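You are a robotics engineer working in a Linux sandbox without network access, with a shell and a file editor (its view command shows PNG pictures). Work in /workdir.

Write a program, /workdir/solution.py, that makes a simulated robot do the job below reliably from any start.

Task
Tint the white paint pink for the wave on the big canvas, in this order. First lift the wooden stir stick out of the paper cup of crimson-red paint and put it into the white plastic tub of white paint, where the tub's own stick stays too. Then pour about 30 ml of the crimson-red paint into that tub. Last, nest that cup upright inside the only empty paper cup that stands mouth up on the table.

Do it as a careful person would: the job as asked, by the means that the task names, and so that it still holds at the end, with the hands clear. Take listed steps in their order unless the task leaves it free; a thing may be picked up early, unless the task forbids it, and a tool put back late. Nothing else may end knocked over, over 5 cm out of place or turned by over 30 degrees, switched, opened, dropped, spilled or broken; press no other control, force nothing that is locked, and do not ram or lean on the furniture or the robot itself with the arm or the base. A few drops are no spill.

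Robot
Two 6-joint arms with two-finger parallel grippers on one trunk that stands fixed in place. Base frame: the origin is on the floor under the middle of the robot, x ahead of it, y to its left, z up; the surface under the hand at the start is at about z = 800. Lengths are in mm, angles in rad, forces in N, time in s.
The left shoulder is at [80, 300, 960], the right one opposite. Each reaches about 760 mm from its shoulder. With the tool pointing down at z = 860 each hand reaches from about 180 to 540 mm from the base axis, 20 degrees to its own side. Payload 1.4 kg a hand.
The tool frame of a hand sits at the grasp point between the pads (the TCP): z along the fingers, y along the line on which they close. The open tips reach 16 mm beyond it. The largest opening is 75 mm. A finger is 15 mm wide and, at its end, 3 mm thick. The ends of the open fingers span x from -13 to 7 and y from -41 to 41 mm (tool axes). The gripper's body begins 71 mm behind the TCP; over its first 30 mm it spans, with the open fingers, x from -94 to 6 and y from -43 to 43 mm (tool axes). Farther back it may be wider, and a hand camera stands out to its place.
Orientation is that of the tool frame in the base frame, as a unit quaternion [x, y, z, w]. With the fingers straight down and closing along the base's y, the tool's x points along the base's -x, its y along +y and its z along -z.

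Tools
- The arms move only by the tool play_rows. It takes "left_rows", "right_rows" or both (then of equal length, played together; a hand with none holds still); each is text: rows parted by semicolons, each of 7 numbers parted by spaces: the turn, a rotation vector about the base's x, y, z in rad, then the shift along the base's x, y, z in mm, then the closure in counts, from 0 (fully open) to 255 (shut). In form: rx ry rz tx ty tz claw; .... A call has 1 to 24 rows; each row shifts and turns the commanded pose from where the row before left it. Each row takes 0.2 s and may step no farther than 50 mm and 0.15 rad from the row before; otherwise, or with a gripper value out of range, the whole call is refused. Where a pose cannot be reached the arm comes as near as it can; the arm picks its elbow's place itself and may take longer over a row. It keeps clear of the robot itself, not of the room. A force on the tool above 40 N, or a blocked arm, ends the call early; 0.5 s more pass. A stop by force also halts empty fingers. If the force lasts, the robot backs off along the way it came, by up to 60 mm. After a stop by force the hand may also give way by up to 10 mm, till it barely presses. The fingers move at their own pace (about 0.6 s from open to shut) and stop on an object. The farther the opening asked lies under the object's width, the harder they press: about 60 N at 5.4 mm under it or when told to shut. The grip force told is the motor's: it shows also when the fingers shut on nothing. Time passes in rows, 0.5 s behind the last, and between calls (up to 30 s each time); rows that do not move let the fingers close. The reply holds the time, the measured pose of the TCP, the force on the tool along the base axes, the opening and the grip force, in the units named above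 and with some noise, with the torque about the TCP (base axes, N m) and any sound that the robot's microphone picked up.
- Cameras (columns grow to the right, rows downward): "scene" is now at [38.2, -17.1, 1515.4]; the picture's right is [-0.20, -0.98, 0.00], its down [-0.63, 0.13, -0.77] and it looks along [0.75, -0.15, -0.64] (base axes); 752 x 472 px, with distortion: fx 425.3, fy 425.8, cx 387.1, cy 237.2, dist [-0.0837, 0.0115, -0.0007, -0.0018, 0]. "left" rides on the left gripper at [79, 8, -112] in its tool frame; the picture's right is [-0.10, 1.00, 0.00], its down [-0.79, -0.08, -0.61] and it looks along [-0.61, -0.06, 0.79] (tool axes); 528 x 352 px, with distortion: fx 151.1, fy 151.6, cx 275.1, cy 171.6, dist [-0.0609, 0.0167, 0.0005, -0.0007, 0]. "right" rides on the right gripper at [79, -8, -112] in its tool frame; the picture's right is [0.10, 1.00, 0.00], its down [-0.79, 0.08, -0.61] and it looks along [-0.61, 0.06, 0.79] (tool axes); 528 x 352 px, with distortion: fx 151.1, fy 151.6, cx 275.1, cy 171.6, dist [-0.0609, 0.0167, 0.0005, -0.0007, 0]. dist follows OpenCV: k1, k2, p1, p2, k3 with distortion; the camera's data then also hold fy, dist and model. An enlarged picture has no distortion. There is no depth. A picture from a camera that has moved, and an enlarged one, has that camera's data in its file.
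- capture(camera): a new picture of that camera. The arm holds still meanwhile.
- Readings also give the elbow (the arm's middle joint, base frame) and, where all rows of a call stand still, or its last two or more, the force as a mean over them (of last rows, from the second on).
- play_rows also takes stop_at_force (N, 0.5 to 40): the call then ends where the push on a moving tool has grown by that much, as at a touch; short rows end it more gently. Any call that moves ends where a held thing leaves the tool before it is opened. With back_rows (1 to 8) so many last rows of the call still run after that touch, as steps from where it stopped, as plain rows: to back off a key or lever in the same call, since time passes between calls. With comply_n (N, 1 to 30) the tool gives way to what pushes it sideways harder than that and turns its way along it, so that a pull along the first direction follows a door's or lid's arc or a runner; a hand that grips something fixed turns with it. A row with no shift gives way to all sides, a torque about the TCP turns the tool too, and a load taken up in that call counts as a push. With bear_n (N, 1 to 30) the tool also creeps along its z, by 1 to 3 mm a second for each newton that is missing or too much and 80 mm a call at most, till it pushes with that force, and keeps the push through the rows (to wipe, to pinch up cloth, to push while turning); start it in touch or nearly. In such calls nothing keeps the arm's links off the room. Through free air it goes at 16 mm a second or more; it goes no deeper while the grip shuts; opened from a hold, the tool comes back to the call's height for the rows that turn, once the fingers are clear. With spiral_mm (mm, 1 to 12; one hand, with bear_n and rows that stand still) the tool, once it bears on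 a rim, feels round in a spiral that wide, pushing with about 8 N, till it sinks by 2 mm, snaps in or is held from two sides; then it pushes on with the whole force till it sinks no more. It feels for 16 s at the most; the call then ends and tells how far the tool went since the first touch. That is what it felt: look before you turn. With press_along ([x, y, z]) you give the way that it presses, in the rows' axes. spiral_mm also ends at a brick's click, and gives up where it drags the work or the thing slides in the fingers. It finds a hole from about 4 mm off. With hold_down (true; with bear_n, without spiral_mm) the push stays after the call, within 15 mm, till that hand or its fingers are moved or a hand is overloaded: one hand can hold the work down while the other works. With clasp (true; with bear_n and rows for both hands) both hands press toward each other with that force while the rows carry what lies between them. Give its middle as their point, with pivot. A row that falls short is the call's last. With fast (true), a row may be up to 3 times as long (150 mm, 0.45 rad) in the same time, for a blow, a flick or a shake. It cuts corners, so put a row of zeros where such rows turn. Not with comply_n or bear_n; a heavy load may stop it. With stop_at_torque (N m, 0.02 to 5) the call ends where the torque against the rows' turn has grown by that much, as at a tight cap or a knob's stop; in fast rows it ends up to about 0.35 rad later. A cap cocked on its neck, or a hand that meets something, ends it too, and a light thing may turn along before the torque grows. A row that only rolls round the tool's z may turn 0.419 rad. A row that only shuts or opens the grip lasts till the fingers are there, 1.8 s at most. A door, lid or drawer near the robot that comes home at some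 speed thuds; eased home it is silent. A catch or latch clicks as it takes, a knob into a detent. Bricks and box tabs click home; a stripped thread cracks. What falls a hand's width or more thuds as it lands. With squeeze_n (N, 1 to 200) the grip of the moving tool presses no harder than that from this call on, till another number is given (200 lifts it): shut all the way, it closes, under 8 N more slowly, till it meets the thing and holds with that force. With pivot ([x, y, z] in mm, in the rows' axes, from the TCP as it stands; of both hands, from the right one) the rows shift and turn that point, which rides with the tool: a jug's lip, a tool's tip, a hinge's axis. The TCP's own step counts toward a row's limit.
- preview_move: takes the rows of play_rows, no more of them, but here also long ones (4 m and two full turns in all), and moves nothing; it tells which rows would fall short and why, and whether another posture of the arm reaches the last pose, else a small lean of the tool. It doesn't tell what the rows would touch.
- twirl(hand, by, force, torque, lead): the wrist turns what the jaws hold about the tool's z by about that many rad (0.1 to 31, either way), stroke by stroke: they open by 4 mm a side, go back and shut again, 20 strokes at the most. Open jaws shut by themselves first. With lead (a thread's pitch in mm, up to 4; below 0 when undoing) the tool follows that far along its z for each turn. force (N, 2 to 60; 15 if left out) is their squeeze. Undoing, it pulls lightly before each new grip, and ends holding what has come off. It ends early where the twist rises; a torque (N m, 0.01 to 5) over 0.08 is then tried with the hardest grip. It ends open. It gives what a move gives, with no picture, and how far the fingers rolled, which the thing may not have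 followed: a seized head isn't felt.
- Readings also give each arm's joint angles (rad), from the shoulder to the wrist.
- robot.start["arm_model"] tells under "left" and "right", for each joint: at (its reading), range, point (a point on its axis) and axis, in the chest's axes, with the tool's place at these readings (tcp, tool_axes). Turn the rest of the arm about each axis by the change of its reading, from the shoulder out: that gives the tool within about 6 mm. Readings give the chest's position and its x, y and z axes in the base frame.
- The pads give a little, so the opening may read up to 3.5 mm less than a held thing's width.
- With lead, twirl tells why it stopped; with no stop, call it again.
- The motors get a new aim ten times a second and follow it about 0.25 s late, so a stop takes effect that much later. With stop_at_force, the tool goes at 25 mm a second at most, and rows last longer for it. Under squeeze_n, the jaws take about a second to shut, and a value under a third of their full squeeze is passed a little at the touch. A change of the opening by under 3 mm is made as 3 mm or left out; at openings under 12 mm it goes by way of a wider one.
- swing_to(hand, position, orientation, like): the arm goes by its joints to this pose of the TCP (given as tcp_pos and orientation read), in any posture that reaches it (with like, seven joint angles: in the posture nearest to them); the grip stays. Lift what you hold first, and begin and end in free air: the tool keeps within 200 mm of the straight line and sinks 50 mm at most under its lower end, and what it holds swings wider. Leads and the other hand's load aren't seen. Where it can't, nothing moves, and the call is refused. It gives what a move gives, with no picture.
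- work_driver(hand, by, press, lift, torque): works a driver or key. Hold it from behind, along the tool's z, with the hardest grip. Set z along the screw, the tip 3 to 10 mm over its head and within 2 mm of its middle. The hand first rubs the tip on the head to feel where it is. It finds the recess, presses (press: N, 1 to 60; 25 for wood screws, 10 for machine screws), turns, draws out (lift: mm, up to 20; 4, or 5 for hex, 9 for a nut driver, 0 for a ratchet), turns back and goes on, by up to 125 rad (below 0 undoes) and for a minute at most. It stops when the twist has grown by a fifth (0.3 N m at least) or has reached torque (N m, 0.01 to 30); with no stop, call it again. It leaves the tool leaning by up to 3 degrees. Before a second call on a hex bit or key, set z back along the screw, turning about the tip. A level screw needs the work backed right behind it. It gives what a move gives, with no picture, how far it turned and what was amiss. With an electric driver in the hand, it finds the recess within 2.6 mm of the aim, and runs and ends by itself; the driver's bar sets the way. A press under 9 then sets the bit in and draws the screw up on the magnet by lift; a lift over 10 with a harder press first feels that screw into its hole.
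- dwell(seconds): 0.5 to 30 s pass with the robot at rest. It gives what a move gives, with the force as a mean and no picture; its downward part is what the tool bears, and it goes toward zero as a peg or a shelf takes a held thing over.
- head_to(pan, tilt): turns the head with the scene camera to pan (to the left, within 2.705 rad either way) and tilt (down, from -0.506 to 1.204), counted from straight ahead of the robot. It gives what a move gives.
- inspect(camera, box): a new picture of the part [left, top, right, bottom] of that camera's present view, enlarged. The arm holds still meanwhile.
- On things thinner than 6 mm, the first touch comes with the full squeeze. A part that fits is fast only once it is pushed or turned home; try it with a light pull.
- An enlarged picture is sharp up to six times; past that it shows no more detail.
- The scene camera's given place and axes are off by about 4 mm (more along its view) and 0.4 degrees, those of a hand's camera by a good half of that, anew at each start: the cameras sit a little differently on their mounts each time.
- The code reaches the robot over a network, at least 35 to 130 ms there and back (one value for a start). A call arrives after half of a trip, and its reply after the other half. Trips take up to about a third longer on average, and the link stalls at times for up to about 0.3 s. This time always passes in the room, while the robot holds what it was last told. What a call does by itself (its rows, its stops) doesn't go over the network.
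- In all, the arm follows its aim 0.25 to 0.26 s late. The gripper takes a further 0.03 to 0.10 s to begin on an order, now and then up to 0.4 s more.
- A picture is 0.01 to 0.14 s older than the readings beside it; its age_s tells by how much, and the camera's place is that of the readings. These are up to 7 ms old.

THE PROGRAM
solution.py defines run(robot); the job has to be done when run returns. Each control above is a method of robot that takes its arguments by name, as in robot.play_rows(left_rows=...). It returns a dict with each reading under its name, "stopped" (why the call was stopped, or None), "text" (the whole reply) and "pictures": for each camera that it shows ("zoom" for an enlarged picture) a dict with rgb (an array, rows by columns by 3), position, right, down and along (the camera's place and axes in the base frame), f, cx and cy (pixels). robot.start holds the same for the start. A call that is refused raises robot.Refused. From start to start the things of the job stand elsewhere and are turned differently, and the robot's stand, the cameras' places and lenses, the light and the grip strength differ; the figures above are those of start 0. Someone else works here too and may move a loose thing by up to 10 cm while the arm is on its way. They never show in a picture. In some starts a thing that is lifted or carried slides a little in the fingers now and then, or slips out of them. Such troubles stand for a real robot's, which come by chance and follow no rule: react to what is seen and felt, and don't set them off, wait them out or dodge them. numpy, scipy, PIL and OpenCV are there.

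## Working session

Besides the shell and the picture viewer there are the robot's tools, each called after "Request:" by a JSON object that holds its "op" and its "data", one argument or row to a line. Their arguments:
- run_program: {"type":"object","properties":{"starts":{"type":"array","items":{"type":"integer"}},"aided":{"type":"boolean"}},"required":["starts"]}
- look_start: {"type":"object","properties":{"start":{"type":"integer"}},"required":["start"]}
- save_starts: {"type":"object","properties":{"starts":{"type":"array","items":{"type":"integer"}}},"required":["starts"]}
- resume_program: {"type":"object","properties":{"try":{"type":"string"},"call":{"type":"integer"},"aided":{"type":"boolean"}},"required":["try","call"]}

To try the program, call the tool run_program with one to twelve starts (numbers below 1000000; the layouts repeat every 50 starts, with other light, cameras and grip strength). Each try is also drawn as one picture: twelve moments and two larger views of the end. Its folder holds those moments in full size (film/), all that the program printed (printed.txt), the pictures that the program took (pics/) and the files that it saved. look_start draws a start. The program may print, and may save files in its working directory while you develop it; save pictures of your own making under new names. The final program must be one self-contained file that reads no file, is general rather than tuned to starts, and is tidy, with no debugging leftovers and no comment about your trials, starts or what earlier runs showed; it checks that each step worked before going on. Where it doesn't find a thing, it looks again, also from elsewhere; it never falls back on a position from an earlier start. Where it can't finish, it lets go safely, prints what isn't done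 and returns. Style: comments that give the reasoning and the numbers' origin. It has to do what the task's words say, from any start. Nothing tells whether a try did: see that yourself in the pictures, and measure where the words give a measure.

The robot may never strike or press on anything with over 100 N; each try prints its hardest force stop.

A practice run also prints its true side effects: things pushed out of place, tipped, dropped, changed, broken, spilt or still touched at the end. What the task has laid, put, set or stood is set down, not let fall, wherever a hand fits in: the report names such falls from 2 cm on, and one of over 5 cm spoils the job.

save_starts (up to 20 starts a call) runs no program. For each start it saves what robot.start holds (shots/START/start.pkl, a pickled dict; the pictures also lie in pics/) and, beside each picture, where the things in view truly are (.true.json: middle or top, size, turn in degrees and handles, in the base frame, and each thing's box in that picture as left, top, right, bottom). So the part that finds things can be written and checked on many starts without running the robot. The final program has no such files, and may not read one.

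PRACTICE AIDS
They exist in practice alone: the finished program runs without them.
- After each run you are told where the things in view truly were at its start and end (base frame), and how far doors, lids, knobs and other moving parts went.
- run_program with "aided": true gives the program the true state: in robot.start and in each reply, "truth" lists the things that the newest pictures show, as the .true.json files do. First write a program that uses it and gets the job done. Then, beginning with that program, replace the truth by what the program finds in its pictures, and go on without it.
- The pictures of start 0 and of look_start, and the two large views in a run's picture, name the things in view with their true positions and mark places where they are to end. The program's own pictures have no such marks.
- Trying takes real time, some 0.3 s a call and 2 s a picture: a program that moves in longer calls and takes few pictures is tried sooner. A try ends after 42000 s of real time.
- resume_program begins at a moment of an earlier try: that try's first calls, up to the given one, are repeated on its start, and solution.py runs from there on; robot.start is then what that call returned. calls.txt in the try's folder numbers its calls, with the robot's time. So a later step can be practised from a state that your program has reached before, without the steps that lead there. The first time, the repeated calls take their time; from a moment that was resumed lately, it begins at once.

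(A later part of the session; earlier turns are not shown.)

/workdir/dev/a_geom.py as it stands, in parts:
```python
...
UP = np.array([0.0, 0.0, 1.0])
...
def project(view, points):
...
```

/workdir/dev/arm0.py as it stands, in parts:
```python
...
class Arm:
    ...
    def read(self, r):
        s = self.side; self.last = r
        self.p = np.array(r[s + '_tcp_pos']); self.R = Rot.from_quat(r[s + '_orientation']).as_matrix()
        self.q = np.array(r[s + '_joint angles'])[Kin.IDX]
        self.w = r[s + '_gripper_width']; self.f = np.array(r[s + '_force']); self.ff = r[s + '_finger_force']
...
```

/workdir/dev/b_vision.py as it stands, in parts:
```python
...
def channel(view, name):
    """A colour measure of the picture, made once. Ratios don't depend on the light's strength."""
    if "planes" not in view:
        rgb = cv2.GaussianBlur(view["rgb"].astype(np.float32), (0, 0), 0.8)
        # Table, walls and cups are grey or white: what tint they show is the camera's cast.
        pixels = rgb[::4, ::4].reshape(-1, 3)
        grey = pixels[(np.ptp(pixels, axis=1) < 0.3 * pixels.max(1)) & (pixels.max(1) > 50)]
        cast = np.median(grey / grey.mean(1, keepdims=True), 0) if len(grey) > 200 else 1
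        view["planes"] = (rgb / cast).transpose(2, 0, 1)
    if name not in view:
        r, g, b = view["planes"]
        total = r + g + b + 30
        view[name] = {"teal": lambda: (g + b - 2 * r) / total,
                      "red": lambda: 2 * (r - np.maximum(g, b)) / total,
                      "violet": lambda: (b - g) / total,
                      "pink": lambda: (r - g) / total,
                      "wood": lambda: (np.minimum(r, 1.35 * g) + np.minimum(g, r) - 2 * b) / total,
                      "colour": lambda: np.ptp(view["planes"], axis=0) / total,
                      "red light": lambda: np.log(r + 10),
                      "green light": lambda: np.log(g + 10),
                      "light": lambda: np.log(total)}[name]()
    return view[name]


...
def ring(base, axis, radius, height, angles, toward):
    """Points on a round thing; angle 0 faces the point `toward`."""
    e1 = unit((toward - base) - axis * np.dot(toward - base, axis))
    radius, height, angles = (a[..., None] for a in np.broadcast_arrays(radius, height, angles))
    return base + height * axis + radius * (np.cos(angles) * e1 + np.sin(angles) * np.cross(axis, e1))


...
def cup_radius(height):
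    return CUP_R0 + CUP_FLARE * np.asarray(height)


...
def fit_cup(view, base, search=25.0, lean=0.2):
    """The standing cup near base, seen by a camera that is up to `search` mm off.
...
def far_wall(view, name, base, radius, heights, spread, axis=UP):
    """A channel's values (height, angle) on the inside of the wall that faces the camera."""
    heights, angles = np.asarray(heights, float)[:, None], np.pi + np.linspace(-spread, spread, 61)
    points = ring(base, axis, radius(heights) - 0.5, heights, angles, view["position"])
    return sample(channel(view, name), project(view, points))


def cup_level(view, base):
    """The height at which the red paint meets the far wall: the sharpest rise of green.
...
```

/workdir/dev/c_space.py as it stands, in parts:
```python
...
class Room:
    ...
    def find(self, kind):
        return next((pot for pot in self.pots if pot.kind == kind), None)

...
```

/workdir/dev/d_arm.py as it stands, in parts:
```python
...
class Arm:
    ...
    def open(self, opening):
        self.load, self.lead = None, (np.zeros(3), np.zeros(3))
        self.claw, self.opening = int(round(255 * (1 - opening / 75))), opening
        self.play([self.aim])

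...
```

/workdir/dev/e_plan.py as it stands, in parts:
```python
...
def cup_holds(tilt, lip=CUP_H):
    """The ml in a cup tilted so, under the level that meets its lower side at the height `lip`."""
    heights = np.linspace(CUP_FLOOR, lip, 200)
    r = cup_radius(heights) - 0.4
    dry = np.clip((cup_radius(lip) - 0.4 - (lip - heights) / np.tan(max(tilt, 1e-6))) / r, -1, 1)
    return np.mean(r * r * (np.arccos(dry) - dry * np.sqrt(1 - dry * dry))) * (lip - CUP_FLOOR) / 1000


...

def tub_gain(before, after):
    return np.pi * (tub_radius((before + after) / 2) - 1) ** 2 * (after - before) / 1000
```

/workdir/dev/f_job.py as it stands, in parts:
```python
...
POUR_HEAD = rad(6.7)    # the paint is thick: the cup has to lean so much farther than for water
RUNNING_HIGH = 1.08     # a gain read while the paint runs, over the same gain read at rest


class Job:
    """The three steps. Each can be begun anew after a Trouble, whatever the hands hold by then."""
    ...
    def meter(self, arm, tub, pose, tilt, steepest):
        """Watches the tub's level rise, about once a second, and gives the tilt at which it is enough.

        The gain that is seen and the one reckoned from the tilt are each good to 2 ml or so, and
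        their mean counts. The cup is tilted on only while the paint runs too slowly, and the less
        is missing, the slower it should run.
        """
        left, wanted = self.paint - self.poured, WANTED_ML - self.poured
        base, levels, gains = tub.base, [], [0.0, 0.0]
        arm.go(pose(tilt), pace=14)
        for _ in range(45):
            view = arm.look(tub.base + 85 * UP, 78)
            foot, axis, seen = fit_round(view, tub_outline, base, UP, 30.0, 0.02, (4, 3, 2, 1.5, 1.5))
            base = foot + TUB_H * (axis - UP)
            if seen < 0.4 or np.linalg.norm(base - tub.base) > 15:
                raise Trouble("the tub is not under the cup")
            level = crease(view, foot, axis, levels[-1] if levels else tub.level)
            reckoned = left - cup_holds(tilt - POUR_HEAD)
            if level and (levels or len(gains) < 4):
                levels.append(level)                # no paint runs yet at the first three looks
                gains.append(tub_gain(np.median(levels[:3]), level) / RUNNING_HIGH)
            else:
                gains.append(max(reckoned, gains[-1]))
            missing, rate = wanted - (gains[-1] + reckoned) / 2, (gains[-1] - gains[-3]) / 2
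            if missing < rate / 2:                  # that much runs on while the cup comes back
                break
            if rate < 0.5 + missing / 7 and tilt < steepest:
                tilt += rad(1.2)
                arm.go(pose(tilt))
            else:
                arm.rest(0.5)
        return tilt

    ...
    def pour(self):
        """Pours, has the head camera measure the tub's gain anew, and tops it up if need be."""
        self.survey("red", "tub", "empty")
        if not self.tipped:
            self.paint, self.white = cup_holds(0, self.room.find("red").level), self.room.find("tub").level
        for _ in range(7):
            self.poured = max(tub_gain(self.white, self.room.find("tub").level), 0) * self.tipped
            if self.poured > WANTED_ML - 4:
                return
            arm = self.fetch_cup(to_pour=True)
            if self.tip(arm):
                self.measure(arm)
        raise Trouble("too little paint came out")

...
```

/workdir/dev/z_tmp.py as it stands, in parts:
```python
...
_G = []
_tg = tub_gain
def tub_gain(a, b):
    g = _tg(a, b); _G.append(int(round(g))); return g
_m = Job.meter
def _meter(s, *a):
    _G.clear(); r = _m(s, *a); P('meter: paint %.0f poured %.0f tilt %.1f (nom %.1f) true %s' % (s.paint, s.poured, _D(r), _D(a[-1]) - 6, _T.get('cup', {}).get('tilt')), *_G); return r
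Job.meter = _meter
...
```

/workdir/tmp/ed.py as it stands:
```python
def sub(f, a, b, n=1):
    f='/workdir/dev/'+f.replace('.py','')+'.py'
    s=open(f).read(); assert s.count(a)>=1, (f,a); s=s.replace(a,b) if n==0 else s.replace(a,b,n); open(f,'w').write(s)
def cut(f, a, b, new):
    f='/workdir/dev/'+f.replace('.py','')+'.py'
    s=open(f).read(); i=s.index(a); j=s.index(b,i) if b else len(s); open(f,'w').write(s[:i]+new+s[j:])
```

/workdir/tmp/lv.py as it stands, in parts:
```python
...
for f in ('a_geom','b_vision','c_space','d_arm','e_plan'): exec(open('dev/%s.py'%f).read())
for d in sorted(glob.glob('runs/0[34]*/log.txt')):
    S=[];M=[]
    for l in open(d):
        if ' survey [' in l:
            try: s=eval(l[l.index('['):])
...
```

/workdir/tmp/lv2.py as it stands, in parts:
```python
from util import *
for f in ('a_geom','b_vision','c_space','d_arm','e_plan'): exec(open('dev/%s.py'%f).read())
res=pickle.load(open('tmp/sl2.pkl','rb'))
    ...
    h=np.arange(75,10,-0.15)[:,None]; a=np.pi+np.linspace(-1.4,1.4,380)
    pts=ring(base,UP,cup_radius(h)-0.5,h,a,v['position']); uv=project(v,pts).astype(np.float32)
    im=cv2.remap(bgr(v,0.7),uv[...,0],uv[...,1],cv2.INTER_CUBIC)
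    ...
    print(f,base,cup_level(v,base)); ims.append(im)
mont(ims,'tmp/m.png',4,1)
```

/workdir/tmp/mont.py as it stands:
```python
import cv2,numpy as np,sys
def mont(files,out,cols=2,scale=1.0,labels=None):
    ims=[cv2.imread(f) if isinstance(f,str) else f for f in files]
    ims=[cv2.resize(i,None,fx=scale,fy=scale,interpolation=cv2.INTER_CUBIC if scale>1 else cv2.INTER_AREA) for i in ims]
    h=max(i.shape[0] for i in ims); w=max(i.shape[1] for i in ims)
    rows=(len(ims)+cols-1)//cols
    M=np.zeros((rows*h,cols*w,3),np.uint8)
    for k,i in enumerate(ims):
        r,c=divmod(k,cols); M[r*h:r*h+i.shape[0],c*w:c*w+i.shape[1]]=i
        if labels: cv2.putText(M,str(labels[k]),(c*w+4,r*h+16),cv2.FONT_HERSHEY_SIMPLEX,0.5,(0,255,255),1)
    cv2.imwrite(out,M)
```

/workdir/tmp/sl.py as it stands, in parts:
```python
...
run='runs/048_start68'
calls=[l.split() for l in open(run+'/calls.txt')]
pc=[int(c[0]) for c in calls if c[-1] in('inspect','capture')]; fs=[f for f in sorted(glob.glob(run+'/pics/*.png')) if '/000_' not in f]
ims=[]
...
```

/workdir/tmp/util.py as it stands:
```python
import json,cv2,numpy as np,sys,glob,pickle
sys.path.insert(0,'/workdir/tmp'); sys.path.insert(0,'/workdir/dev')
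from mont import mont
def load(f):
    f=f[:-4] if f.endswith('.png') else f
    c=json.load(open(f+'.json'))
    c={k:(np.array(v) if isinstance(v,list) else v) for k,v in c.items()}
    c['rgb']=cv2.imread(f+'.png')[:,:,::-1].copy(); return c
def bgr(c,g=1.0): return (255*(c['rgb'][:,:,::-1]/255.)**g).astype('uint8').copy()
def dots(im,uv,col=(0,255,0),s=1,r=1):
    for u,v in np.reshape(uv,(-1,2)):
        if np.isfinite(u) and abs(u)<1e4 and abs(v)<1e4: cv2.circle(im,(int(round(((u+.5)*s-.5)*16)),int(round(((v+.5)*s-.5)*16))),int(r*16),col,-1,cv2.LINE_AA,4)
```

Request:
{"op": "run_program", "data": {
  "starts": [68,67,54,63,69,57]
}}

```text
start 68: the program ran to its end; ended at 290 s after 207 calls; force stops 0; side effects: none; picture: runs/049_start68/film.png
truly, at the start (base frame, mm): magenta stir stick middle [575.0, -62.0, 867.0], turned 148.0 degrees; white paint tub middle [410.0, -135.0, 854.0], turned 90.0 degrees; magenta paint cup middle [593.0, -73.0, 839.0], turned 90.0 degrees; empty paper cup middle [674.0, 94.0, 839.0], turned 152.0 degrees; white stir stick middle [407.0, -126.0, 861.0], turned 109.0 degrees; upturned paper cup middle [554.0, -178.0, 839.0], turned -50.0 degrees; airbrush middle [422.0, 42.0, 808.0], turned 179.0 degrees; airbrush trigger middle [412.0, 15.0, 811.0], slid to -0.0 (shut 0.0, open 3.0); large wet canvas middle [750.0, -450.0, 893.0], turned 90.0 degrees; blue stir stick middle [658.0, -18.0, 867.0], turned -173.0 degrees; blue paint cup middle [679.0, -16.0, 839.0], turned 90.0 degrees; upturned paper cup middle [554.0, -722.0, 839.0], turned -50.0 degrees
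truly, at the end (base frame, mm): magenta stir stick middle [396.0, -131.0, 863.0], turned 111.0 degrees; white paint tub middle [410.0, -135.0, 854.0], turned 90.0 degrees; magenta paint cup middle [671.0, 97.0, 870.0], turned 85.0 degrees; empty paper cup middle [671.0, 97.0, 839.0], turned 146.0 degrees; white stir stick middle [410.0, -125.0, 861.0], turned 111.0 degrees; upturned paper cup middle [554.0, -178.0, 839.0], turned -50.0 degrees; upturned paper cup middle [554.0, -722.0, 839.0], turned -50.0 degrees
truly, parts that move: airbrush trigger slides from 0 (shut) to 3 (open) mm: -0 at the start, -0 to -0 on the way, -0 at the end
Done: about 31 ml poured.
shut l 14.6 [554.8 -39.8 908.4] az-28 p24
release stick [ 395.2 -144.   805.4] tilt 11.9
shut l 58.8 [600.  -68.8 863.2] az-11 p27
meter: paint 105 poured 0 tilt 58.8 (nom 59.1) true None 0 0 0 1 2 4 9 12 16 18 21 24 26 27 28 29 32
poured 30.7
release cup [541.2 -49.6 797. ] tilt 0.2
shut l 58.0 [544.9 -49.7 860.9] az-60 p29
release cup [684.1 102.6 831.5] tilt 0.6

start 67: the program ran to its end; ended at 324 s after 237 calls; force stops 0; side effects: none; picture: runs/049_start67/film.png
truly, at the start (base frame, mm): magenta stir stick middle [575.0, -62.0, 867.0], turned 148.0 degrees; white paint tub middle [410.0, -135.0, 854.0], turned 90.0 degrees; magenta paint cup middle [593.0, -73.0, 839.0], turned 90.0 degrees; empty paper cup middle [653.0, 113.0, 839.0], turned 144.0 degrees; white stir stick middle [407.0, -126.0, 861.0], turned 109.0 degrees; upturned paper cup middle [554.0, -178.0, 839.0], turned -50.0 degrees; airbrush middle [422.0, 42.0, 808.0], turned 179.0 degrees; airbrush trigger middle [412.0, 15.0, 811.0], slid to -0.0 (shut 0.0, open 3.0); blue stir stick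 middle [658.0, -18.0, 867.0], turned -173.0 degrees; large wet canvas middle [750.0, -450.0, 893.0], turned 90.0 degrees; blue paint cup middle [679.0, -16.0, 839.0], turned 90.0 degrees
truly, at the end (base frame, mm): magenta stir stick middle [420.0, -119.0, 863.0], turned 112.0 degrees; white paint tub middle [410.0, -135.0, 854.0], turned 90.0 degrees; magenta paint cup middle [649.0, 115.0, 870.0], turned 125.0 degrees; empty paper cup middle [649.0, 115.0, 839.0], turned 139.0 degrees; white stir stick middle [406.0, -127.0, 862.0], turned 111.0 degrees; upturned paper cup middle [554.0, -178.0, 839.0], turned -50.0 degrees; upturned paper cup middle [554.0, -722.0, 839.0], turned -50.0 degrees
truly, parts that move: airbrush trigger slides from 0 (shut) to 3 (open) mm: -0 at the start, -0 to -0 on the way, -0 at the end
Done: about 28 ml poured.
shut l 14.3 [559.3 -45.1 906.6] az-28 p25
release stick [ 441.4 -128.9  810. ] tilt 12.4
shut l 58.5 [599.2 -70.2 864.1] az-10 p28
meter: paint 103 poured 0 tilt 60.7 (nom 59.6) true None 0 0 -4 -1 -1 0 -2 3 6 10 10 12 14 15 18 25
meter: paint 103 poured 25 tilt 59.7 (nom 59.6) true None 0 1 0 -1 0 4
poured 28.4
release cup [543.3 -33.6 802.9] tilt 1.4
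shut l 58.8 [549.1 -34.3 864.3] az-55 p28
release cup [659.8 116.  830.2] tilt 0.3

start 54: the program ran to its end; ended at 434 s after 312 calls; force stops 0; side effects: none; picture: runs/049_start54/film.png
truly, at the start (base frame, mm): magenta stir stick middle [625.0, -62.0, 867.0], turned 148.0 degrees; white paint tub middle [460.0, -135.0, 854.0], turned 90.0 degrees; magenta paint cup middle [643.0, -73.0, 839.0], turned 90.0 degrees; empty paper cup middle [731.0, 101.0, 839.0], turned -25.0 degrees; white stir stick middle [457.0, -126.0, 861.0], turned 109.0 degrees; upturned paper cup middle [604.0, -178.0, 839.0], turned -50.0 degrees; airbrush middle [472.0, 42.0, 808.0], turned 179.0 degrees; airbrush trigger middle [462.0, 15.0, 811.0], slid to -0.0 (shut 0.0, open 3.0); blue stir stick middle [708.0, -18.0, 867.0], turned -173.0 degrees; large wet canvas middle [800.0, -450.0, 893.0], turned 90.0 degrees; blue paint cup middle [729.0, -16.0, 839.0], turned 90.0 degrees
truly, at the end (base frame, mm): magenta stir stick middle [439.0, -127.0, 864.0], turned 102.0 degrees; white paint tub middle [460.0, -135.0, 854.0], turned 90.0 degrees; magenta paint cup middle [728.0, 103.0, 868.0], turned 95.0 degrees; empty paper cup middle [728.0, 103.0, 839.0], turned -34.0 degrees; white stir stick middle [458.0, -126.0, 862.0], turned 108.0 degrees; upturned paper cup middle [604.0, -178.0, 839.0], turned -50.0 degrees
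truly, parts that move: airbrush trigger slides from 0 (shut) to 3 (open) mm: -0 at the start, -0 to -0 on the way, -0 at the end
Done: about 26 ml poured.
shut l 14.5 [599.6 -42.2 911.3] az-29 p25
release stick [ 442.3 -148.8  805.6] tilt 12.0
shut l 59.1 [647.9 -68.1 862.9] az-8 p24
meter: paint 96 poured 0 tilt 63.0 (nom 61.6) true None 0 0 1 1 2 3 2 3 5 8 12 15 18 17 19 21 22 26
meter: paint 96 poured 21 tilt 63.0 (nom 61.6) true None 0 0 0 0 -1 0 1 2 3
meter: paint 96 poured 24 tilt 63.6 (nom 61.6) true None 0 0 0 0 1 1 2 3
meter: paint 96 poured 25 tilt 62.8 (nom 61.6) true None 0 0 2 0 0 1 2
poured 26.1
release cup [609.1 -27.9 797.2] tilt 0.3
shut l 58.2 [611.  -27.3 863.1] az-52 p24
release cup [733.  102.3 830.7] tilt 0.1

start 63: the program ran to its end; ended at 290 s after 215 calls; force stops 0; side effects: none; picture: runs/049_start63/film.png
truly, at the start (base frame, mm): magenta stir stick middle [675.0, -62.0, 867.0], turned 148.0 degrees; white paint tub middle [510.0, -135.0, 854.0], turned 90.0 degrees; magenta paint cup middle [693.0, -73.0, 839.0], turned 90.0 degrees; empty paper cup middle [734.0, 90.0, 839.0], turned 27.0 degrees; white stir stick middle [507.0, -126.0, 861.0], turned 109.0 degrees; upturned paper cup middle [654.0, -178.0, 839.0], turned -50.0 degrees; airbrush middle [522.0, 42.0, 808.0], turned 179.0 degrees; airbrush trigger middle [512.0, 15.0, 811.0], slid to -0.0 (shut 0.0, open 3.0)
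truly, at the end (base frame, mm): magenta stir stick middle [496.0, -131.0, 863.0], turned 111.0 degrees; white paint tub middle [510.0, -135.0, 854.0], turned 90.0 degrees; magenta paint cup middle [733.0, 92.0, 868.0], turned 83.0 degrees; empty paper cup middle [733.0, 92.0, 839.0], turned 27.0 degrees; white stir stick middle [510.0, -125.0, 861.0], turned 111.0 degrees
truly, parts that move: airbrush trigger slides from 0 (shut) to 3 (open) mm: -0 at the start, -0 to -0 on the way, -0 at the end
Done: about 37 ml poured.
shut l 14.7 [648.3 -46.9 909.5] az-32 p25
release stick [ 488.3 -148.7  807.2] tilt 12.1
shut l 59.0 [688.3 -73.3 867.5] az-13 p19
meter: paint 104 poured 0 tilt 59.2 (nom 59.4) true None 0 0 1 1 3 7 10 11 15 21 23 27 28 29 31 32 35 35 35 35
poured 36.9
release cup [633.  -36.3 807.1] tilt 1.2
shut l 58.5 [628.3 -35.4 860.7] az-58 p28
release cup [729.8  90.1 833.9] tilt 0.7

start 69: the program ran to its end; ended at 338 s after 225 calls; force stops 0; side effects: none; picture: runs/049_start69/film.png
truly, at the start (base frame, mm): magenta stir stick middle [675.0, -62.0, 867.0], turned 148.0 degrees; white paint tub middle [510.0, -135.0, 854.0], turned 90.0 degrees; magenta paint cup middle [693.0, -73.0, 839.0], turned 90.0 degrees; empty paper cup middle [686.0, 134.0, 839.0], turned -30.0 degrees; white stir stick middle [507.0, -126.0, 861.0], turned 109.0 degrees; upturned paper cup middle [654.0, -178.0, 839.0], turned -50.0 degrees; airbrush middle [522.0, 42.0, 808.0], turned 179.0 degrees; airbrush trigger middle [512.0, 15.0, 811.0], slid to -0.0 (shut 0.0, open 3.0)
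truly, at the end (base frame, mm): magenta stir stick middle [489.0, -127.0, 864.0], turned 102.0 degrees; white paint tub middle [510.0, -135.0, 854.0], turned 90.0 degrees; magenta paint cup middle [686.0, 134.0, 870.0], turned 86.0 degrees; empty paper cup middle [685.0, 134.0, 839.0], turned -31.0 degrees; white stir stick middle [508.0, -126.0, 862.0], turned 108.0 degrees
truly, parts that move: airbrush trigger slides from 0 (shut) to 3 (open) mm: -0 at the start, -0 to -0 on the way, -0 at the end
Done: about 33 ml poured.
shut l 14.7 [649.2 -48.6 907.3] az-32 p25
release stick [ 491.9 -148.1  806.5] tilt 12.3
shut l 58.6 [690.1 -74.  868. ] az-13 p19
meter: paint 106 poured 0 tilt 58.7 (nom 59.0) true None 0 0 0 1 2 4 6 8 13 16 18 20 21 25 27 30 31 32 33
poured 33.0
release cup [650.  -14.3 798.2] tilt 0.0
shut l 60.5 [651.6 -12.4 865.5] az-49 p28
release cup [684.1 129.9 829.1] tilt 0.5

start 57: the program ran to its end; ended at 302 s after 213 calls; force stops 0; side effects: none; picture: runs/049_start57/film.png
truly, at the start (base frame, mm): magenta stir stick middle [625.0, -62.0, 867.0], turned 148.0 degrees; white paint tub middle [460.0, -135.0, 854.0], turned 90.0 degrees; magenta paint cup middle [643.0, -73.0, 839.0], turned 90.0 degrees; empty paper cup middle [720.0, 124.0, 839.0], turned 159.0 degrees; white stir stick middle [457.0, -126.0, 861.0], turned 109.0 degrees; upturned paper cup middle [604.0, -178.0, 839.0], turned -50.0 degrees; airbrush middle [472.0, 42.0, 808.0], turned 179.0 degrees; airbrush trigger middle [462.0, 15.0, 811.0], slid to -0.0 (shut 0.0, open 3.0); blue stir stick middle [708.0, -18.0, 867.0], turned -173.0 degrees; large wet canvas middle [800.0, -450.0, 893.0], turned 90.0 degrees; blue paint cup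 middle [729.0, -16.0, 839.0], turned 90.0 degrees
truly, at the end (base frame, mm): magenta stir stick middle [439.0, -127.0, 864.0], turned 103.0 degrees; white paint tub middle [460.0, -135.0, 854.0], turned 90.0 degrees; magenta paint cup middle [719.0, 126.0, 868.0], turned 98.0 degrees; empty paper cup middle [719.0, 126.0, 839.0], turned 155.0 degrees; white stir stick middle [458.0, -126.0, 862.0], turned 108.0 degrees; upturned paper cup middle [604.0, -178.0, 839.0], turned -50.0 degrees
truly, parts that move: airbrush trigger slides from 0 (shut) to 3 (open) mm: -0 at the start, -0 to -0 on the way, -0 at the end
Done: about 27 ml poured.
shut l 14.6 [607.5 -43.2 909.5] az-30 p25
release stick [ 440.4 -144.   809.1] tilt 12.4
shut l 58.9 [647.4 -67.9 863.9] az-11 p24
meter: paint 86 poured 0 tilt 65.9 (nom 64.5) true None 0 0 1 2 1 2 3 7 8 12 15 18 20 20 21 21 23 26
poured 26.8
release cup [608.3 -29.7 799.2] tilt 0.4
shut l 60.8 [614.3 -22.5 863.4] az-51 p24
release cup [729.3 133.5 831.3] tilt 0.2
```

```bash
cd /workdir; cat > tmp/lv3.py <<'EOF'
from util import *
for f in ('a_geom','b_vision','c_space','d_arm','e_plan'): exec(open('dev/%s.py'%f).read())
ims=[];names=[]
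for run in sorted(glob.glob('runs/%s_*'%sys.argv[1])):
    calls=[l.split() for l in open(run+'/calls.txt')]
    pc=[int(c[0]) for c in calls if c[-1] in('inspect','capture')]; fs=[f for f in sorted(glob.glob(run+'/pics/*.png')) if '/000_' not in f]
    S=[(int(l.split()[0]),eval(l[l.index('['):])) for l in open(run+'/log.txt') if ' survey [' in l]
    m=[int(l.split()[0]) for l in open(run+'/log.txt') if 'meter' in l]
    S=[(n,[p for p in s if p[0]=='red'][0],[p for p in s if p[0]=='tub'][0]) for n,s in S if any(p[0]=='red' for p in s)]
    print(run,sorted(set((n,t[3]) for n,r,t in S)))
    for n,r,t in ([s for s in S if s[0]<m[0]][-1],[s for s in S if s[0]>m[-1]][0]):
        for c,f in zip(pc,fs):
            if n-9<c<=n and 'zoom' in f:
                v=load(f); b=np.r_[r[1],800.]
                if np.abs(project(v,b+55*UP)-[376,236]).max()<40:
                    base,_,seen=fit_cup(v,b,lean=1e-4)
                    h=np.arange(55,15,-0.1)[:,None]; a=np.pi+np.linspace(-1.2,1.2,260)
                    pts=ring(base,UP,cup_radius(h)-0.5,h,a,v['position']); uv=project(v,pts).astype(np.float32)
                    im=cv2.remap(bgr(v,0.6),uv[...,0],uv[...,1],cv2.INTER_CUBIC)
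                    for q in range(16,55):
                        y=int((55-q)/0.1); cv2.line(im,(0,y),(12 if q%5==0 else 5,y),(0,255,0),1)
                        if q%5==0: cv2.putText(im,str(q),(14,y+4),0,0.4,(0,255,0))
                    g=far_wall(v,'green light',base,cup_radius,h[:,0],0.75); top=np.nanpercentile(g,92,axis=1)
                    gl=gaussian_filter1d(top,3)-gaussian_filter1d(top,15); k=(h[:,0]<r[3]+1.5 if n<m[0] else h[:,0]<42)&(h[:,0]>22)
                    lv=h[k,0][gl[k].argmax()]
                    print('   ',n,'level',round(cup_level(v,base),1),'glint %.1f -> %.1f ml'%(lv,cup_holds(0,lv)))
                    ims.append(im); names.append(run[-2:]+' %.1f'%lv)
mont(ims,'tmp/m.png',6,1,names)
EOF
python3 tmp/lv3.py 049
```

```text
runs/049_start54 [(14, 64.5), (59, 63.8), (252, 67.2), (260, 67.3)]
    59 level 43.6 glint 43.3 -> 95.2 ml
    252 level 38.0 glint 32.4 -> 65.1 ml
runs/049_start57 [(14, 64.8), (61, 63.6), (155, 67.1), (162, 67.1)]
    61 level 40.0 glint 39.1 -> 83.2 ml
    155 level 38.4 glint 41.6 -> 90.3 ml
runs/049_start63 [(13, 64.6), (61, 63.6), (158, 68.4), (164, 68.4)]
    61 level 46.4 glint 46.3 -> 103.9 ml
    158 level 49.9 glint 31.2 -> 61.9 ml
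runs/049_start67 [(14, 64.6), (61, 63.8), (180, 67.6), (187, 67.6)]
    61 level 46.1 glint 45.8 -> 102.4 ml
    180 level 37.8 glint 34.2 -> 69.9 ml
runs/049_start68 [(15, 64.4), (60, 63.8), (150, 67.8), (157, 67.9)]
    60 level 46.8 glint 46.3 -> 103.9 ml
    150 level 50.2 glint 38.5 -> 81.6 ml
runs/049_start69 [(13, 65.1), (60, 63.5), (166, 67.7), (172, 67.7)]
    60 level 46.9 glint 46.9 -> 105.7 ml
    166 level 38.5 glint 35.3 -> 72.8 ml
```

View /workdir/tmp/m.png

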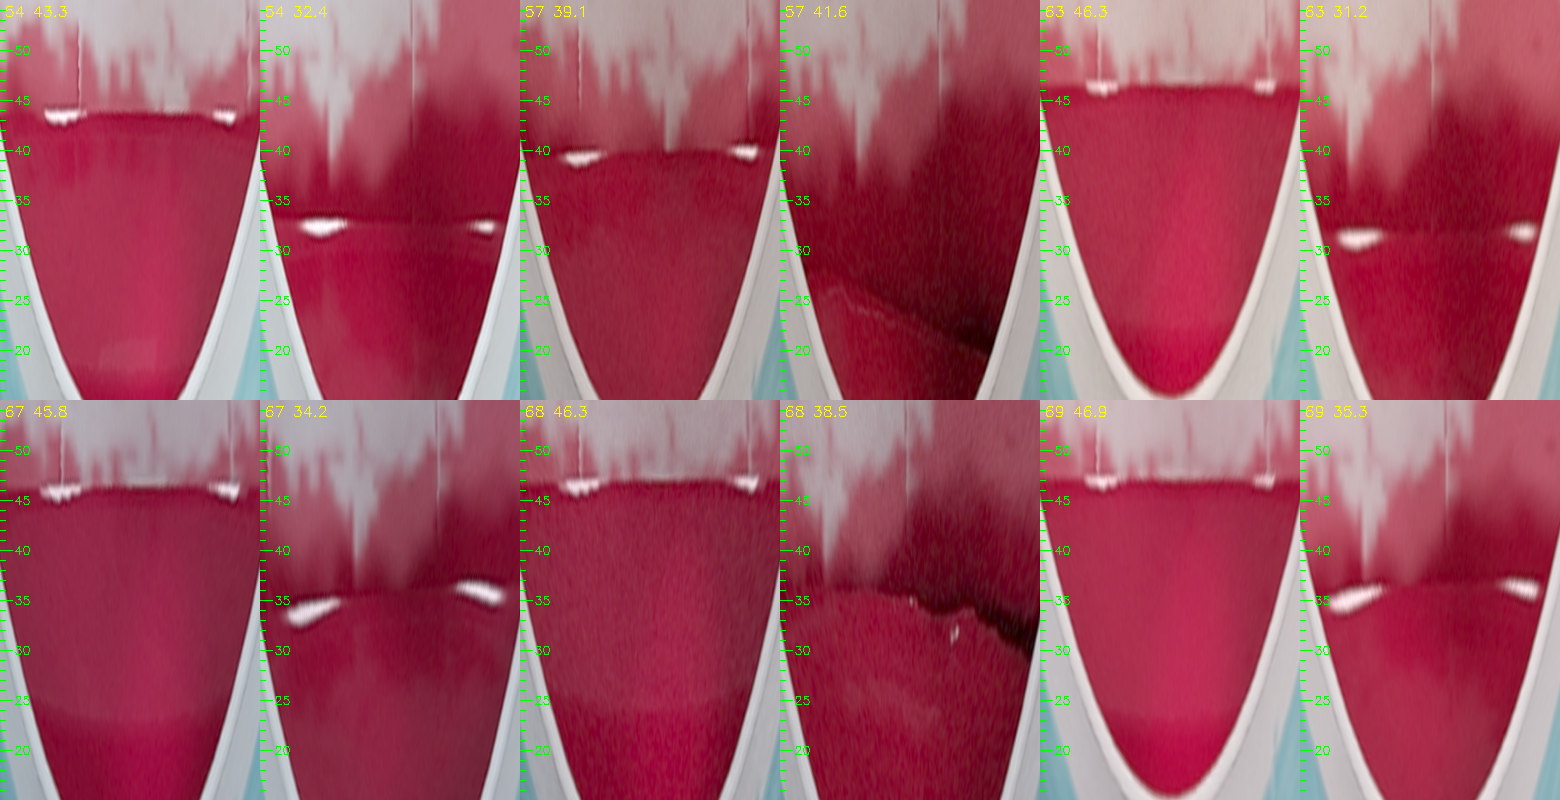

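```bash
cd /workdir/tmp; cat > e54.py <<'EOF'
from ed import *
cut('e_plan','\n\ndef tub_gain(',None,'')
sub('f_job','''RUNNING_HIGH = 1.08     # a gain read while the paint runs, over the same gain read at rest
''','''ML_PER_MM = 8.25        # in the tub; its width gives 7.7, and the cup's sinking level 8.8
RUNNING_HIGH = 1.12     # a rise read while the paint runs, over the same rise read at rest
''')
sub('f_job','gains.append(tub_gain(np.median(levels[:3]), level) / RUNNING_HIGH)','gains.append((level - np.median(levels[:3])) * ML_PER_MM / RUNNING_HIGH)')
sub('f_job','''            missing, rate = wanted - (gains[-1] + reckoned) / 2, (gains[-1] - gains[-3]) / 2
''','''            missing = wanted - max(gains[-1], (2 * gains[-1] + reckoned) / 3)
            rate = (gains[-1] - gains[-3]) / 2
''')
sub('f_job','''        The gain that is seen and the one reckoned from the tilt are each good to 2 ml or so, and
        their mean counts. The cup is tilted on only while the paint runs too slowly, and the less
        is missing, the slower it should run.
''','''        The gain that is seen is good to 3 ml, the one reckoned from the tilt to 5. The latter only
        ever ends the pour sooner, since too little can be topped up. The cup is tilted on only
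        while the paint runs too slowly, and the less is missing, the slower it should run.
''')
sub('f_job','max(tub_gain(self.white, self.room.find("tub").level), 0) * self.tipped','max(self.room.find("tub").level - self.white, 0) * ML_PER_MM * self.tipped')
cut('z_dbg','_tg = tub_gain','_m = Job.meter','''_cr = crease
def crease(*a):
    r = _cr(*a); _G.append(r); return r
''')
sub('z_dbg',"_T.get('cup', {}).get('tilt')), *_G)","_T.get('cup', {}).get('tilt')), *[g and int(round((g - np.median([x for x in _G if x][:3])) * ML_PER_MM / RUNNING_HIGH)) for g in _G])")
EOF
python3 e54.py; cd ..; tail -8 dev/e_plan.py; grep -n tub_gain tmp/mock.py dev/*.py; grep -h "STOPPED\|TROUBLE" runs/*/log.txt runs/*/printed.txt 2>/dev/null | sed 's/^ *[0-9]* //; s/TROUBLE [0-9]*/TROUBLE/; s/[0-9.]\+/N/g' | cut -c1-150 | sort | uniq -c | sort -rn; grep -l -i "left the\|slip\|no longer" runs/*/log.txt runs/*/printed.txt runs/*/calls.txt; cat tmp/mock.py
```

```text
    dry = np.clip((cup_radius(lip) - 0.4 - (lip - heights) / np.tan(max(tilt, 1e-6))) / r, -1, 1)
    return np.mean(r * r * (np.arccos(dry) - dry * np.sqrt(1 - dry * dry))) * (lip - CUP_FLOOR) / 1000


def tilt_leaving(ml):
    """The tilt at which that much paint just stays in the cup."""
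    tilts = rad(np.arange(88, 0, -1.0))
    return np.interp(ml, [cup_holds(tilt) for tilt in tilts], tilts)
dev/z_tmp.py:42:_tg = tub_gain
dev/z_tmp.py:43:def tub_gain(a, b):
     20 TROUBLEthe stick is not in the tub
     20 TROUBLEthe red pot was not found
     20 TROUBLE stopped in row N (left hand): the force on the tool passed its limit at N N (the readings are from after the stop); the commanded pose is now 
     20 STOPPED stopped in row N (left hand): the force on the tool passed its limit at N N (the readings are from after the stop); the commanded pose is now 
     12 TROUBLE the empty cup is out of reach
     10 TROUBLEthe red pot is not where it was
     10 TROUBLEthe empty pot is not where it was
     10 TROUBLE the red pot is not where it was
     10 TROUBLE the left arm fell short
      8 TROUBLE the tub does not show
      8 TROUBLE the red pot was not found
      8 TROUBLE no arm has a clear way
      6 TROUBLEno bare spot for the cup
      4 TROUBLE the red pot was moved
      4 TROUBLE stopped in row N (left hand): the held thing left the tool; the commanded pose is now the measured one
      4 STOPPED stopped in row N (left hand): the held thing left the tool; the commanded pose is now the measured one
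      2 TROUBLEthe tub pot is not where it was
      2 TROUBLEthe fingers missed the cup
      2 TROUBLE the left arm does not reach so far
      2 TROUBLE the cup is out of this arm's reach
      2 TROUBLE stopped in row N (right hand): the held thing left the tool; the commanded pose is now the measured one
      2 TROUBLE no clear way into the tub pot
      2 STOPPED stopped in row N (right hand): the held thing left the tool; the commanded pose is now the measured one
runs/028_start15/log.txt
runs/032_start38/log.txt
runs/036_start32/log.txt
runs/017_start8/printed.txt
runs/028_start15/printed.txt
runs/032_start38/printed.txt
runs/036_start32/printed.txt
# the whole job on a perfect kinematic robot: reports reach, gaps and how much each sight would show
from util import *
import time,os
for _f in ('a_geom','b_vision','c_space','d_arm','e_plan','f_job'): exec(open(f'/workdir/dev/{_f}.py').read())
np.set_printoptions(suppress=True,precision=0,linewidth=200)
D=lambda a:round(float(np.degrees(a)))
def ap(g): return 'az%d p%d'%(D(bearing(g[1][:,2])),D(np.arcsin(-g[1][2,2])))
ref=load('runs/009_start14/pics/006_scene.png'); cl=clutter_map(ref,np.array([460,-135,800.]))
W={}; O=[]; V=os.environ.get('V')
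def say(x): O.append(x); V and print('    ',x)
class Fake:
    class Refused(Exception): pass
    def __init__(s,start): s.start=start
    def head_to(s,**k): pass
def world(s,rng):
    T=json.load(open(glob.glob(f'shots/{s}/pics/*scene.true.json')[0]))['things']; t={x['name']:x for x in T}
    f=lambda n:np.array([*t[n]['centre'][:2],800.]); red=f('magenta paint cup'); e=np.r_[rng.normal(4,4),rng.normal(0,3),0]
    W.clear(); W.update(canvas=(red*[1,1,0]+[140,-378,0]+e,0.),clutter=np.roll(cl,np.round((red[:2]+e[:2]-[643,-73])/3).astype(int),(0,1)),rng=rng,level=63.7,e=e)
    W['pots']=[[k,b+e,list(rad(l))] for k,b,l in (('red',red,[148]),('empty',f('empty paper cup'),[]),('tub',f('white paint tub'),[109]),('other',red+[86,57,0],[186]),('other',red+[212,36,0],[190]))]
    if os.environ.get('MOVE'):
        i=rng.integers(0,3)
        for _ in range(200):
            b=W['pots'][i][1]+rng.uniform(40,100)*heading(rng.uniform(0,7)); r=60 if i==2 else 37
            if to_rectangle(b,*W['canvas'],CANVAS_SIZE)>r and all(np.linalg.norm(b-p[1])>r+(62 if p[0]=='tub' else 40) for j,p in enumerate(W['pots']) if j!=i) and W['clutter'][tuple(np.round((b-MAP[0,0])[:2]/3).astype(int))]>r-10:
                say('move %s %s'%(W['pots'][i][0],(b-W['pots'][i][1])[:2])); W['pots'][i][1]=b; break
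def _room(s,robot,canvas=None):
    s.canvas,s.clutter,s.pots=W['canvas'],W['clutter'],[]
    for k,b,l in W['pots']:
        if k!='held': p=Pot(k,b); p.leans=list(l); p.seen=b; p.level=W['level'] if k=='tub' else 42; p.wood=100*len(l); s.pots.append(p)
Room.__init__=_room
Room.zoom=lambda s,p:(None,p.base,1)
on_table=lambda v,b:b
tub_level=lambda v,b:W['level']
fit_stick=lambda v,f,t,*a:(f,t,1)
Arm.against_friction=lambda s,p,a,b:p
Arm.calibrate=lambda s:None
Arm.look=lambda s,*a:None
Arm.rest=lambda s,t=1:None
def _play(s,cmds,**o):
    sl=s.kinematics.slack(cmds); where=sys._getframe(1)
    while where.f_code.co_name in ('go','reach','travel','_play'): where=where.f_back
    ln=where.f_lineno; where=where.f_code.co_name
    if sl.min()<-8: say('SLACK %.0f in %s:%d'%(sl.min(),where,ln))
    room=W['job'].room
    if room:
        poses=[(p+s.offset,s.twist@a) for p,a in cmds]; near=min(room.pots,key=lambda p:np.linalg.norm((p.base-poses[-1][0])[:2]))
        g=clearance(room.everything(near if where in('take_stick','take_cup','lower_into','let_go','open','stand_stick') else None),poses,hand_balls(s.side,s.width if s.load else s.opening)).min()
        if g<0: say('GAP %.0f in %s:%d'%(g,where,ln))
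        if s.load and where not in('take_stick','lower_into','stand_stick'):
            g=clearance(room.standing(),poses,s.load.balls).min()
            if g<0: say('LOADGAP %.0f in %s:%d'%(g,where,ln))
    s.read=s.command=cmds[-1]
Arm.play=_play
def _shut(s):
    if not s.load: s.width=14.5 if s.opening<50 else 58.
Arm.shut=_shut
_g=Arm.grasp
def _grasp(s,kind,f,a):
    _g(s,kind,f,a); say('%s %s %s'%(kind,s.side[0],ap(s.pose)))
    if kind=='cup': W['pots'][0][0]='held'
    else: W['pots'][0][2]=[]
Arm.grasp=_grasp
_o=Arm.open
def _open(s,o):
    if s.load:
        f,a=s.load.place(s.pose)
        if s.load.kind=='stick': W['pots'][2][2].append(bearing(a)); say('set '+ap(s.pose))
        elif f[2]>815: W['pots'][1][0]='nested red'; say('nest %s h%.0f sl%d'%(ap(s.pose),f[2]-800,D(np.arccos(min(a[2],1)))))
        else: W['pots'][0][:2]='red',f*[1,1,0]+[0,0,800]; say('down %s'%(f[:2]))
    _o(s,o)
Arm.open=_open
def _sight(s,arm,pot,within=15,needed=True):
    sh=pot.share_shown(arm.view_from(arm.pose,s.room.standing(pot)))
    if sh<0.40: say('SH%.2f %s z%.0f'%(sh,sys._getframe(1).f_code.co_name[:5],arm.pose[0][2]))
    r=W['rng']; k=arm.side
    if k not in W: W[k]=(r.normal(0,4,3)+W['e'],r.normal(0,rad(1.3),3)*[1,1,0])
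    out=heading(bearing(arm.pose[0]-arm.kinematics.swivel)); far=np.linalg.norm((arm.pose[0]-arm.kinematics.swivel)[:2])/700
    arm.offset=W[k][0]+r.normal(0,1.5,3)-8*far*UP; arm.twist=turn(W[k][1]+rad(1.5)*far*np.cross(UP,out))
Job.sight=_sight
def _cl(s,arm):
    if os.environ.get('SLIDE') and W['rng'].random()<0.2:
        l=arm.load; t=turn([0,rad(W['rng'].uniform(-10,10)),0]); ax=t@l.axis; f=t@l.foot-W['rng'].uniform(0,4)*ax
        arm.load=Load(l.kind,(np.zeros(3),np.eye(3)),f,ax); say('slide')
Job.check_load=_cl
def _t(s,arm,tub,pose,tilt,last):
    arm.go(*[pose(t) for t in np.linspace(tilt,last,5)]); W['level']=67.5
    p=plan_pour(arm,s.room,last)[1]; say('pour az%d as%d m%d'%(D(p[0]),D(p[1]-p[0]),p[2]) if p else 'pour'); return last
Job.meter=_t
_ji=Job.__init__
def _j(s,r): _ji(s,r); W['job']=s
Job.__init__=_j
_ti=Trouble.__init__
def _tinit(s,*a):
    f=sys._getframe(1); n=[]
    while f and len(n)<4: n.append('%s:%d'%(f.f_code.co_name,f.f_lineno)); f=f.f_back
    if 'reach so' in a[0]:
        k=sys._getframe(1).f_locals['knots']; km=sys._getframe(1).f_locals['self'].kinematics
        say('@'+'<'.join(n)+str([(p[0],ap(p)) for p in k[-1:]])+str(km.slack(k))+str(np.degrees(km.solve(k[-1:])[0])))
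    _ti(s,*a)
Trouble.__init__=_tinit
import builtins
if __name__=='__main__':
    seed=int(os.environ.get('SEED',0)); pr=builtins.print
    for s in map(int,sys.argv[1:]):
        O.clear(); t0=time.time(); world(s,np.random.default_rng([s,seed]))
        print=lambda *a:(pr(*a) if V else O.append(' '.join(map(str,a)).upper()))
        run(Fake(pickle.load(open(f'shots/{s}/start.pkl','rb'))))
        o=[x for i,x in enumerate(O) if x not in O[:i] and not x.startswith('DONE')]
        pr(s,'; '.join(o),'%.0fs'%(time.time()-t0),flush=True)
```

```bash
cd /workdir; for r in 028_start15 032_start38 036_start32; do echo == $r; grep -v "weak\|sight" runs/$r/log.txt | grep -B7 -A7 "STOPPED.*left the" | cut -c1-210; done; cat runs/017_start8/printed.txt | tail -8 | cut -c1-200
```

```text
== 028_start15
112 reach l [658.7 -29.7 923.2] az-45 p21 miss [ 0.5 -0.5  1. ] tw [-0.1  0.   0.3] lead [ 1.4 -1.   1.7] slack 67
117 reach l [664.  -34.9 882.3] az-45 p21 miss [ 3.1 -0.7  6. ] tw [-0.3 -1.   0.1] lead [ 0.2  0.5 -0.5] slack 66
120 reach l [678.5 -49.5 874.5] az-45 p21 miss [-1.  1. -2.] tw [ 0.1  0.2 -0.1] lead [ 0.2  0.5 -0.5] slack 51
123 reach l [690.4 -61.3 868. ] az-45 p21 miss [-0.7 -0.1 -1.3] tw [ 0.2  0.  -0.2] lead [ 0.2  0.5 -0.5] slack 34
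126    TRUTH magenta paint cup [677.0, -66.0, 839.0] 109.0 0 [800.0, 878.0]
128 shut l 58.8 [689.6 -61.2 866.2] az-45 p22
129    TRUTH magenta paint cup [653.0, -42.0, 839.0] 110.0 0 [800.0, 878.0]
129 STOPPED stopped in row 11 (left hand): the held thing left the tool; the commanded pose is now the measured one
129    NOTE {'stopped in row 11 (left hand)': 'the held thing left the tool; the commanded pose is now the measured one'}
129 TROUBLE 129 stopped in row 11 (left hand): the held thing left the tool; the commanded pose is now the measured one
132 shut l 0.0 [658.5 -30.6 915.4] az-45 p22
132 release cup [664.9 -36.5 849.2] tilt 0.1
132   true [653.0, -42.0, 839.0] 0 [800.0, 878.0]
137 reach l [ 380.  400. 1040.] az10 p45 miss [ 1.4 -0.3  2.4] tw [ 0.1 -0.4 -0.3] lead [-1.1  0.2 -1.9] slack 171
143 survey [('other', [800.0, -69.0], [180.0], 25.6, 0), ('empty', [801.0, 57.0], [], 21.3, 0), ('red', [671.0, -44.0], [], 37.9, 0), ('other', [930.0, -91.0], [166.0], 41.7, 0), ('tub', [523.0, -188.0], [132.0
== 032_start38
 65 reach r [609.2 -22.5 989.4] az-11 p24 miss [-0.9  0.6 -0.9] tw [ 0.3  0.  -0. ] lead [0. 0. 0.] slack 48
 70 reach r [653.9 -31.1 925.5] az-11 p24 miss [-1.  -0.3  1. ] tw [ 0.1 -0.  -0.1] lead [0. 0. 0.] slack 35
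 75 reach r [661.1 -32.5 884.3] az-11 p24 miss [-0.5 -0.3 -4. ] tw [-0.1  0.1  0. ] lead [ 0.7 -0.2  3.3] slack 36
 80 reach r [680.8 -36.3 875.3] az-11 p24 miss [-0.3 -0.6  1.5] tw [-0.1  0.3  0.1] lead [1.1 1.3 4.9] slack 25
 84 reach r [696.9 -39.4 868. ] az-11 p24 miss [ 0.  -0.3 -1.3] tw [-0.2  0.3 -0. ] lead [0.6 0.7 1.8] slack 15
 88 shut r 60.4 [696.7 -38.7 867.3] az-11 p24
 89    TRUTH magenta paint cup [654.0, -9.0, 839.0] 95.0 0 [800.0, 878.0]
 89 STOPPED stopped in row 15 (right hand): the held thing left the tool; the commanded pose is now the measured one
 89    NOTE {'stopped in row 15 (right hand)': 'the held thing left the tool; the commanded pose is now the measured one'}
 89 TROUBLE 89 stopped in row 15 (right hand): the held thing left the tool; the commanded pose is now the measured one
 93 shut r 0.0 [647.3 -30.1 956.6] az-11 p24
 93 release cup [650.4 -31.  889.3] tilt 0.3
 93   true [654.0, -9.0, 839.0] 0 [800.0, 878.0]
 96 reach r [ 320. -430. 1040.] az-10 p45 miss [-0.3 -2.  -1.9] tw [-0.2  0.4  0.1] lead [0.2 1.6 1.5] slack 146
103 survey [('other', [787.0, 16.0], [180.0], 25.1, 0), ('empty', [820.0, 106.0], [], 23.3, 0), ('red', [662.0, -25.0], [], 39.3, 0), ('other', [915.0, -6.0], [164.0], 41.4, 0), ('empty', [1021.0, -34.0], [150.
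== 036_start32
 84    TRUTH magenta paint cup [394.0, -134.0, 960.0] 50.0 2 [920.0, 1001.0]
 84 reach l [ 389.5 -136.6 1022.4] az-51 p29 miss [ -2.1   3.5 -14.4] tw [ 2.   1.  -0.2] lead [ 1.7 -2.8 11.5] slack 109
 85   load cup [71.4 -8.7 43.8] [  7.  -29.8] w 58.2
 86    TRUTH magenta stir stick [387.0, -130.0, 866.0] 102.0 56 [803.0, 929.0]
 86    TRUTH white paint tub [410.0, -140.0, 854.0] 101.0 0 [800.0, 908.0]
 86    TRUTH magenta paint cup [407.0, -142.0, 890.0] 75.0 69 [836.0, 945.0]
 86    TRUTH white stir stick [402.0, -121.0, 866.0] 120.0 56 [804.0, 929.0]
 86 STOPPED stopped in row 8 (left hand): the held thing left the tool; the commanded pose is now the measured one
 86    NOTE {'stopped in row 8 (left hand)': 'the held thing left the tool; the commanded pose is now the measured one'}
 86 TROUBLE 86 stopped in row 8 (left hand): the held thing left the tool; the commanded pose is now the measured one
 90 shut l 0.0 [ 394.9 -137.9 1045.1] az-62 p29
 90 release cup [ 374.8 -154.5  965.1] tilt 19.0
 90   true [407.0, -142.0, 890.0] 69 [836.0, 945.0]
 93 reach l [ 320.  430. 1040.] az10 p45 miss [ 1.5  1.1 -1.8] tw [ 0.2 -0.2 -0.2] lead [-1.2 -0.9  1.4] slack 157
121 TROUBLE 121 the red pot was not found
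up [684.4, 130.8, 915.0] [0.2, 0.0, -0.6] 63.9 stopped in row 5 (left hand): the held thing left the tool; the commanded pose is now the measured one [([686.0, 126.0, 867.0], 2), ([686.0, 127.0, 839.0
bear 3 [685.9, 130.5, 915.9] [0.2, -0.5, -0.6] 63.7 stopped in row 2 (left hand): the held thing left the tool; the commanded pose is now the measured one [([686.0, 125.0, 868.0], 3), ([686.0, 126.0, 
bear 6 [687.7, 130.1, 881.5] [-4.6, 1.0, 0.6] 63.7 None [([678.0, 113.0, 872.0], 14), ([681.0, 119.0, 844.0], 14)]
bear 10 [692.2, 126.9, 858.5] [-0.8, -0.2, 3.9] 63.7 None [([673.0, 97.0, 872.0], 30), ([684.0, 107.0, 847.0], 30)]
bear 15 [716.3, 119.8, 854.5] [-3.5, 0.6, 9.5] 63.7 None [([697.0, 90.0, 870.0], 36), ([710.0, 100.0, 846.0], 36)]
up [688.6, 127.1, 852.6] [-1.4, -0.6, -1.2] 63.7 None [([681.0, 95.0, 869.0], 38), ([696.0, 104.0, 846.0], 38)]
up [629.0, 130.2, 927.0] [5.7, 0.5, 0.5] 63.7 None [([640.0, 95.0, 833.0], 83), ([667.0, 103.0, 830.0], 83)]
later [628.1, 129.7, 926.9] [4.6, -1.1, 0.6] 63.7 None [([638.0, 95.0, 833.0], 83), ([666.0, 104.0, 830.0], 83)]
```

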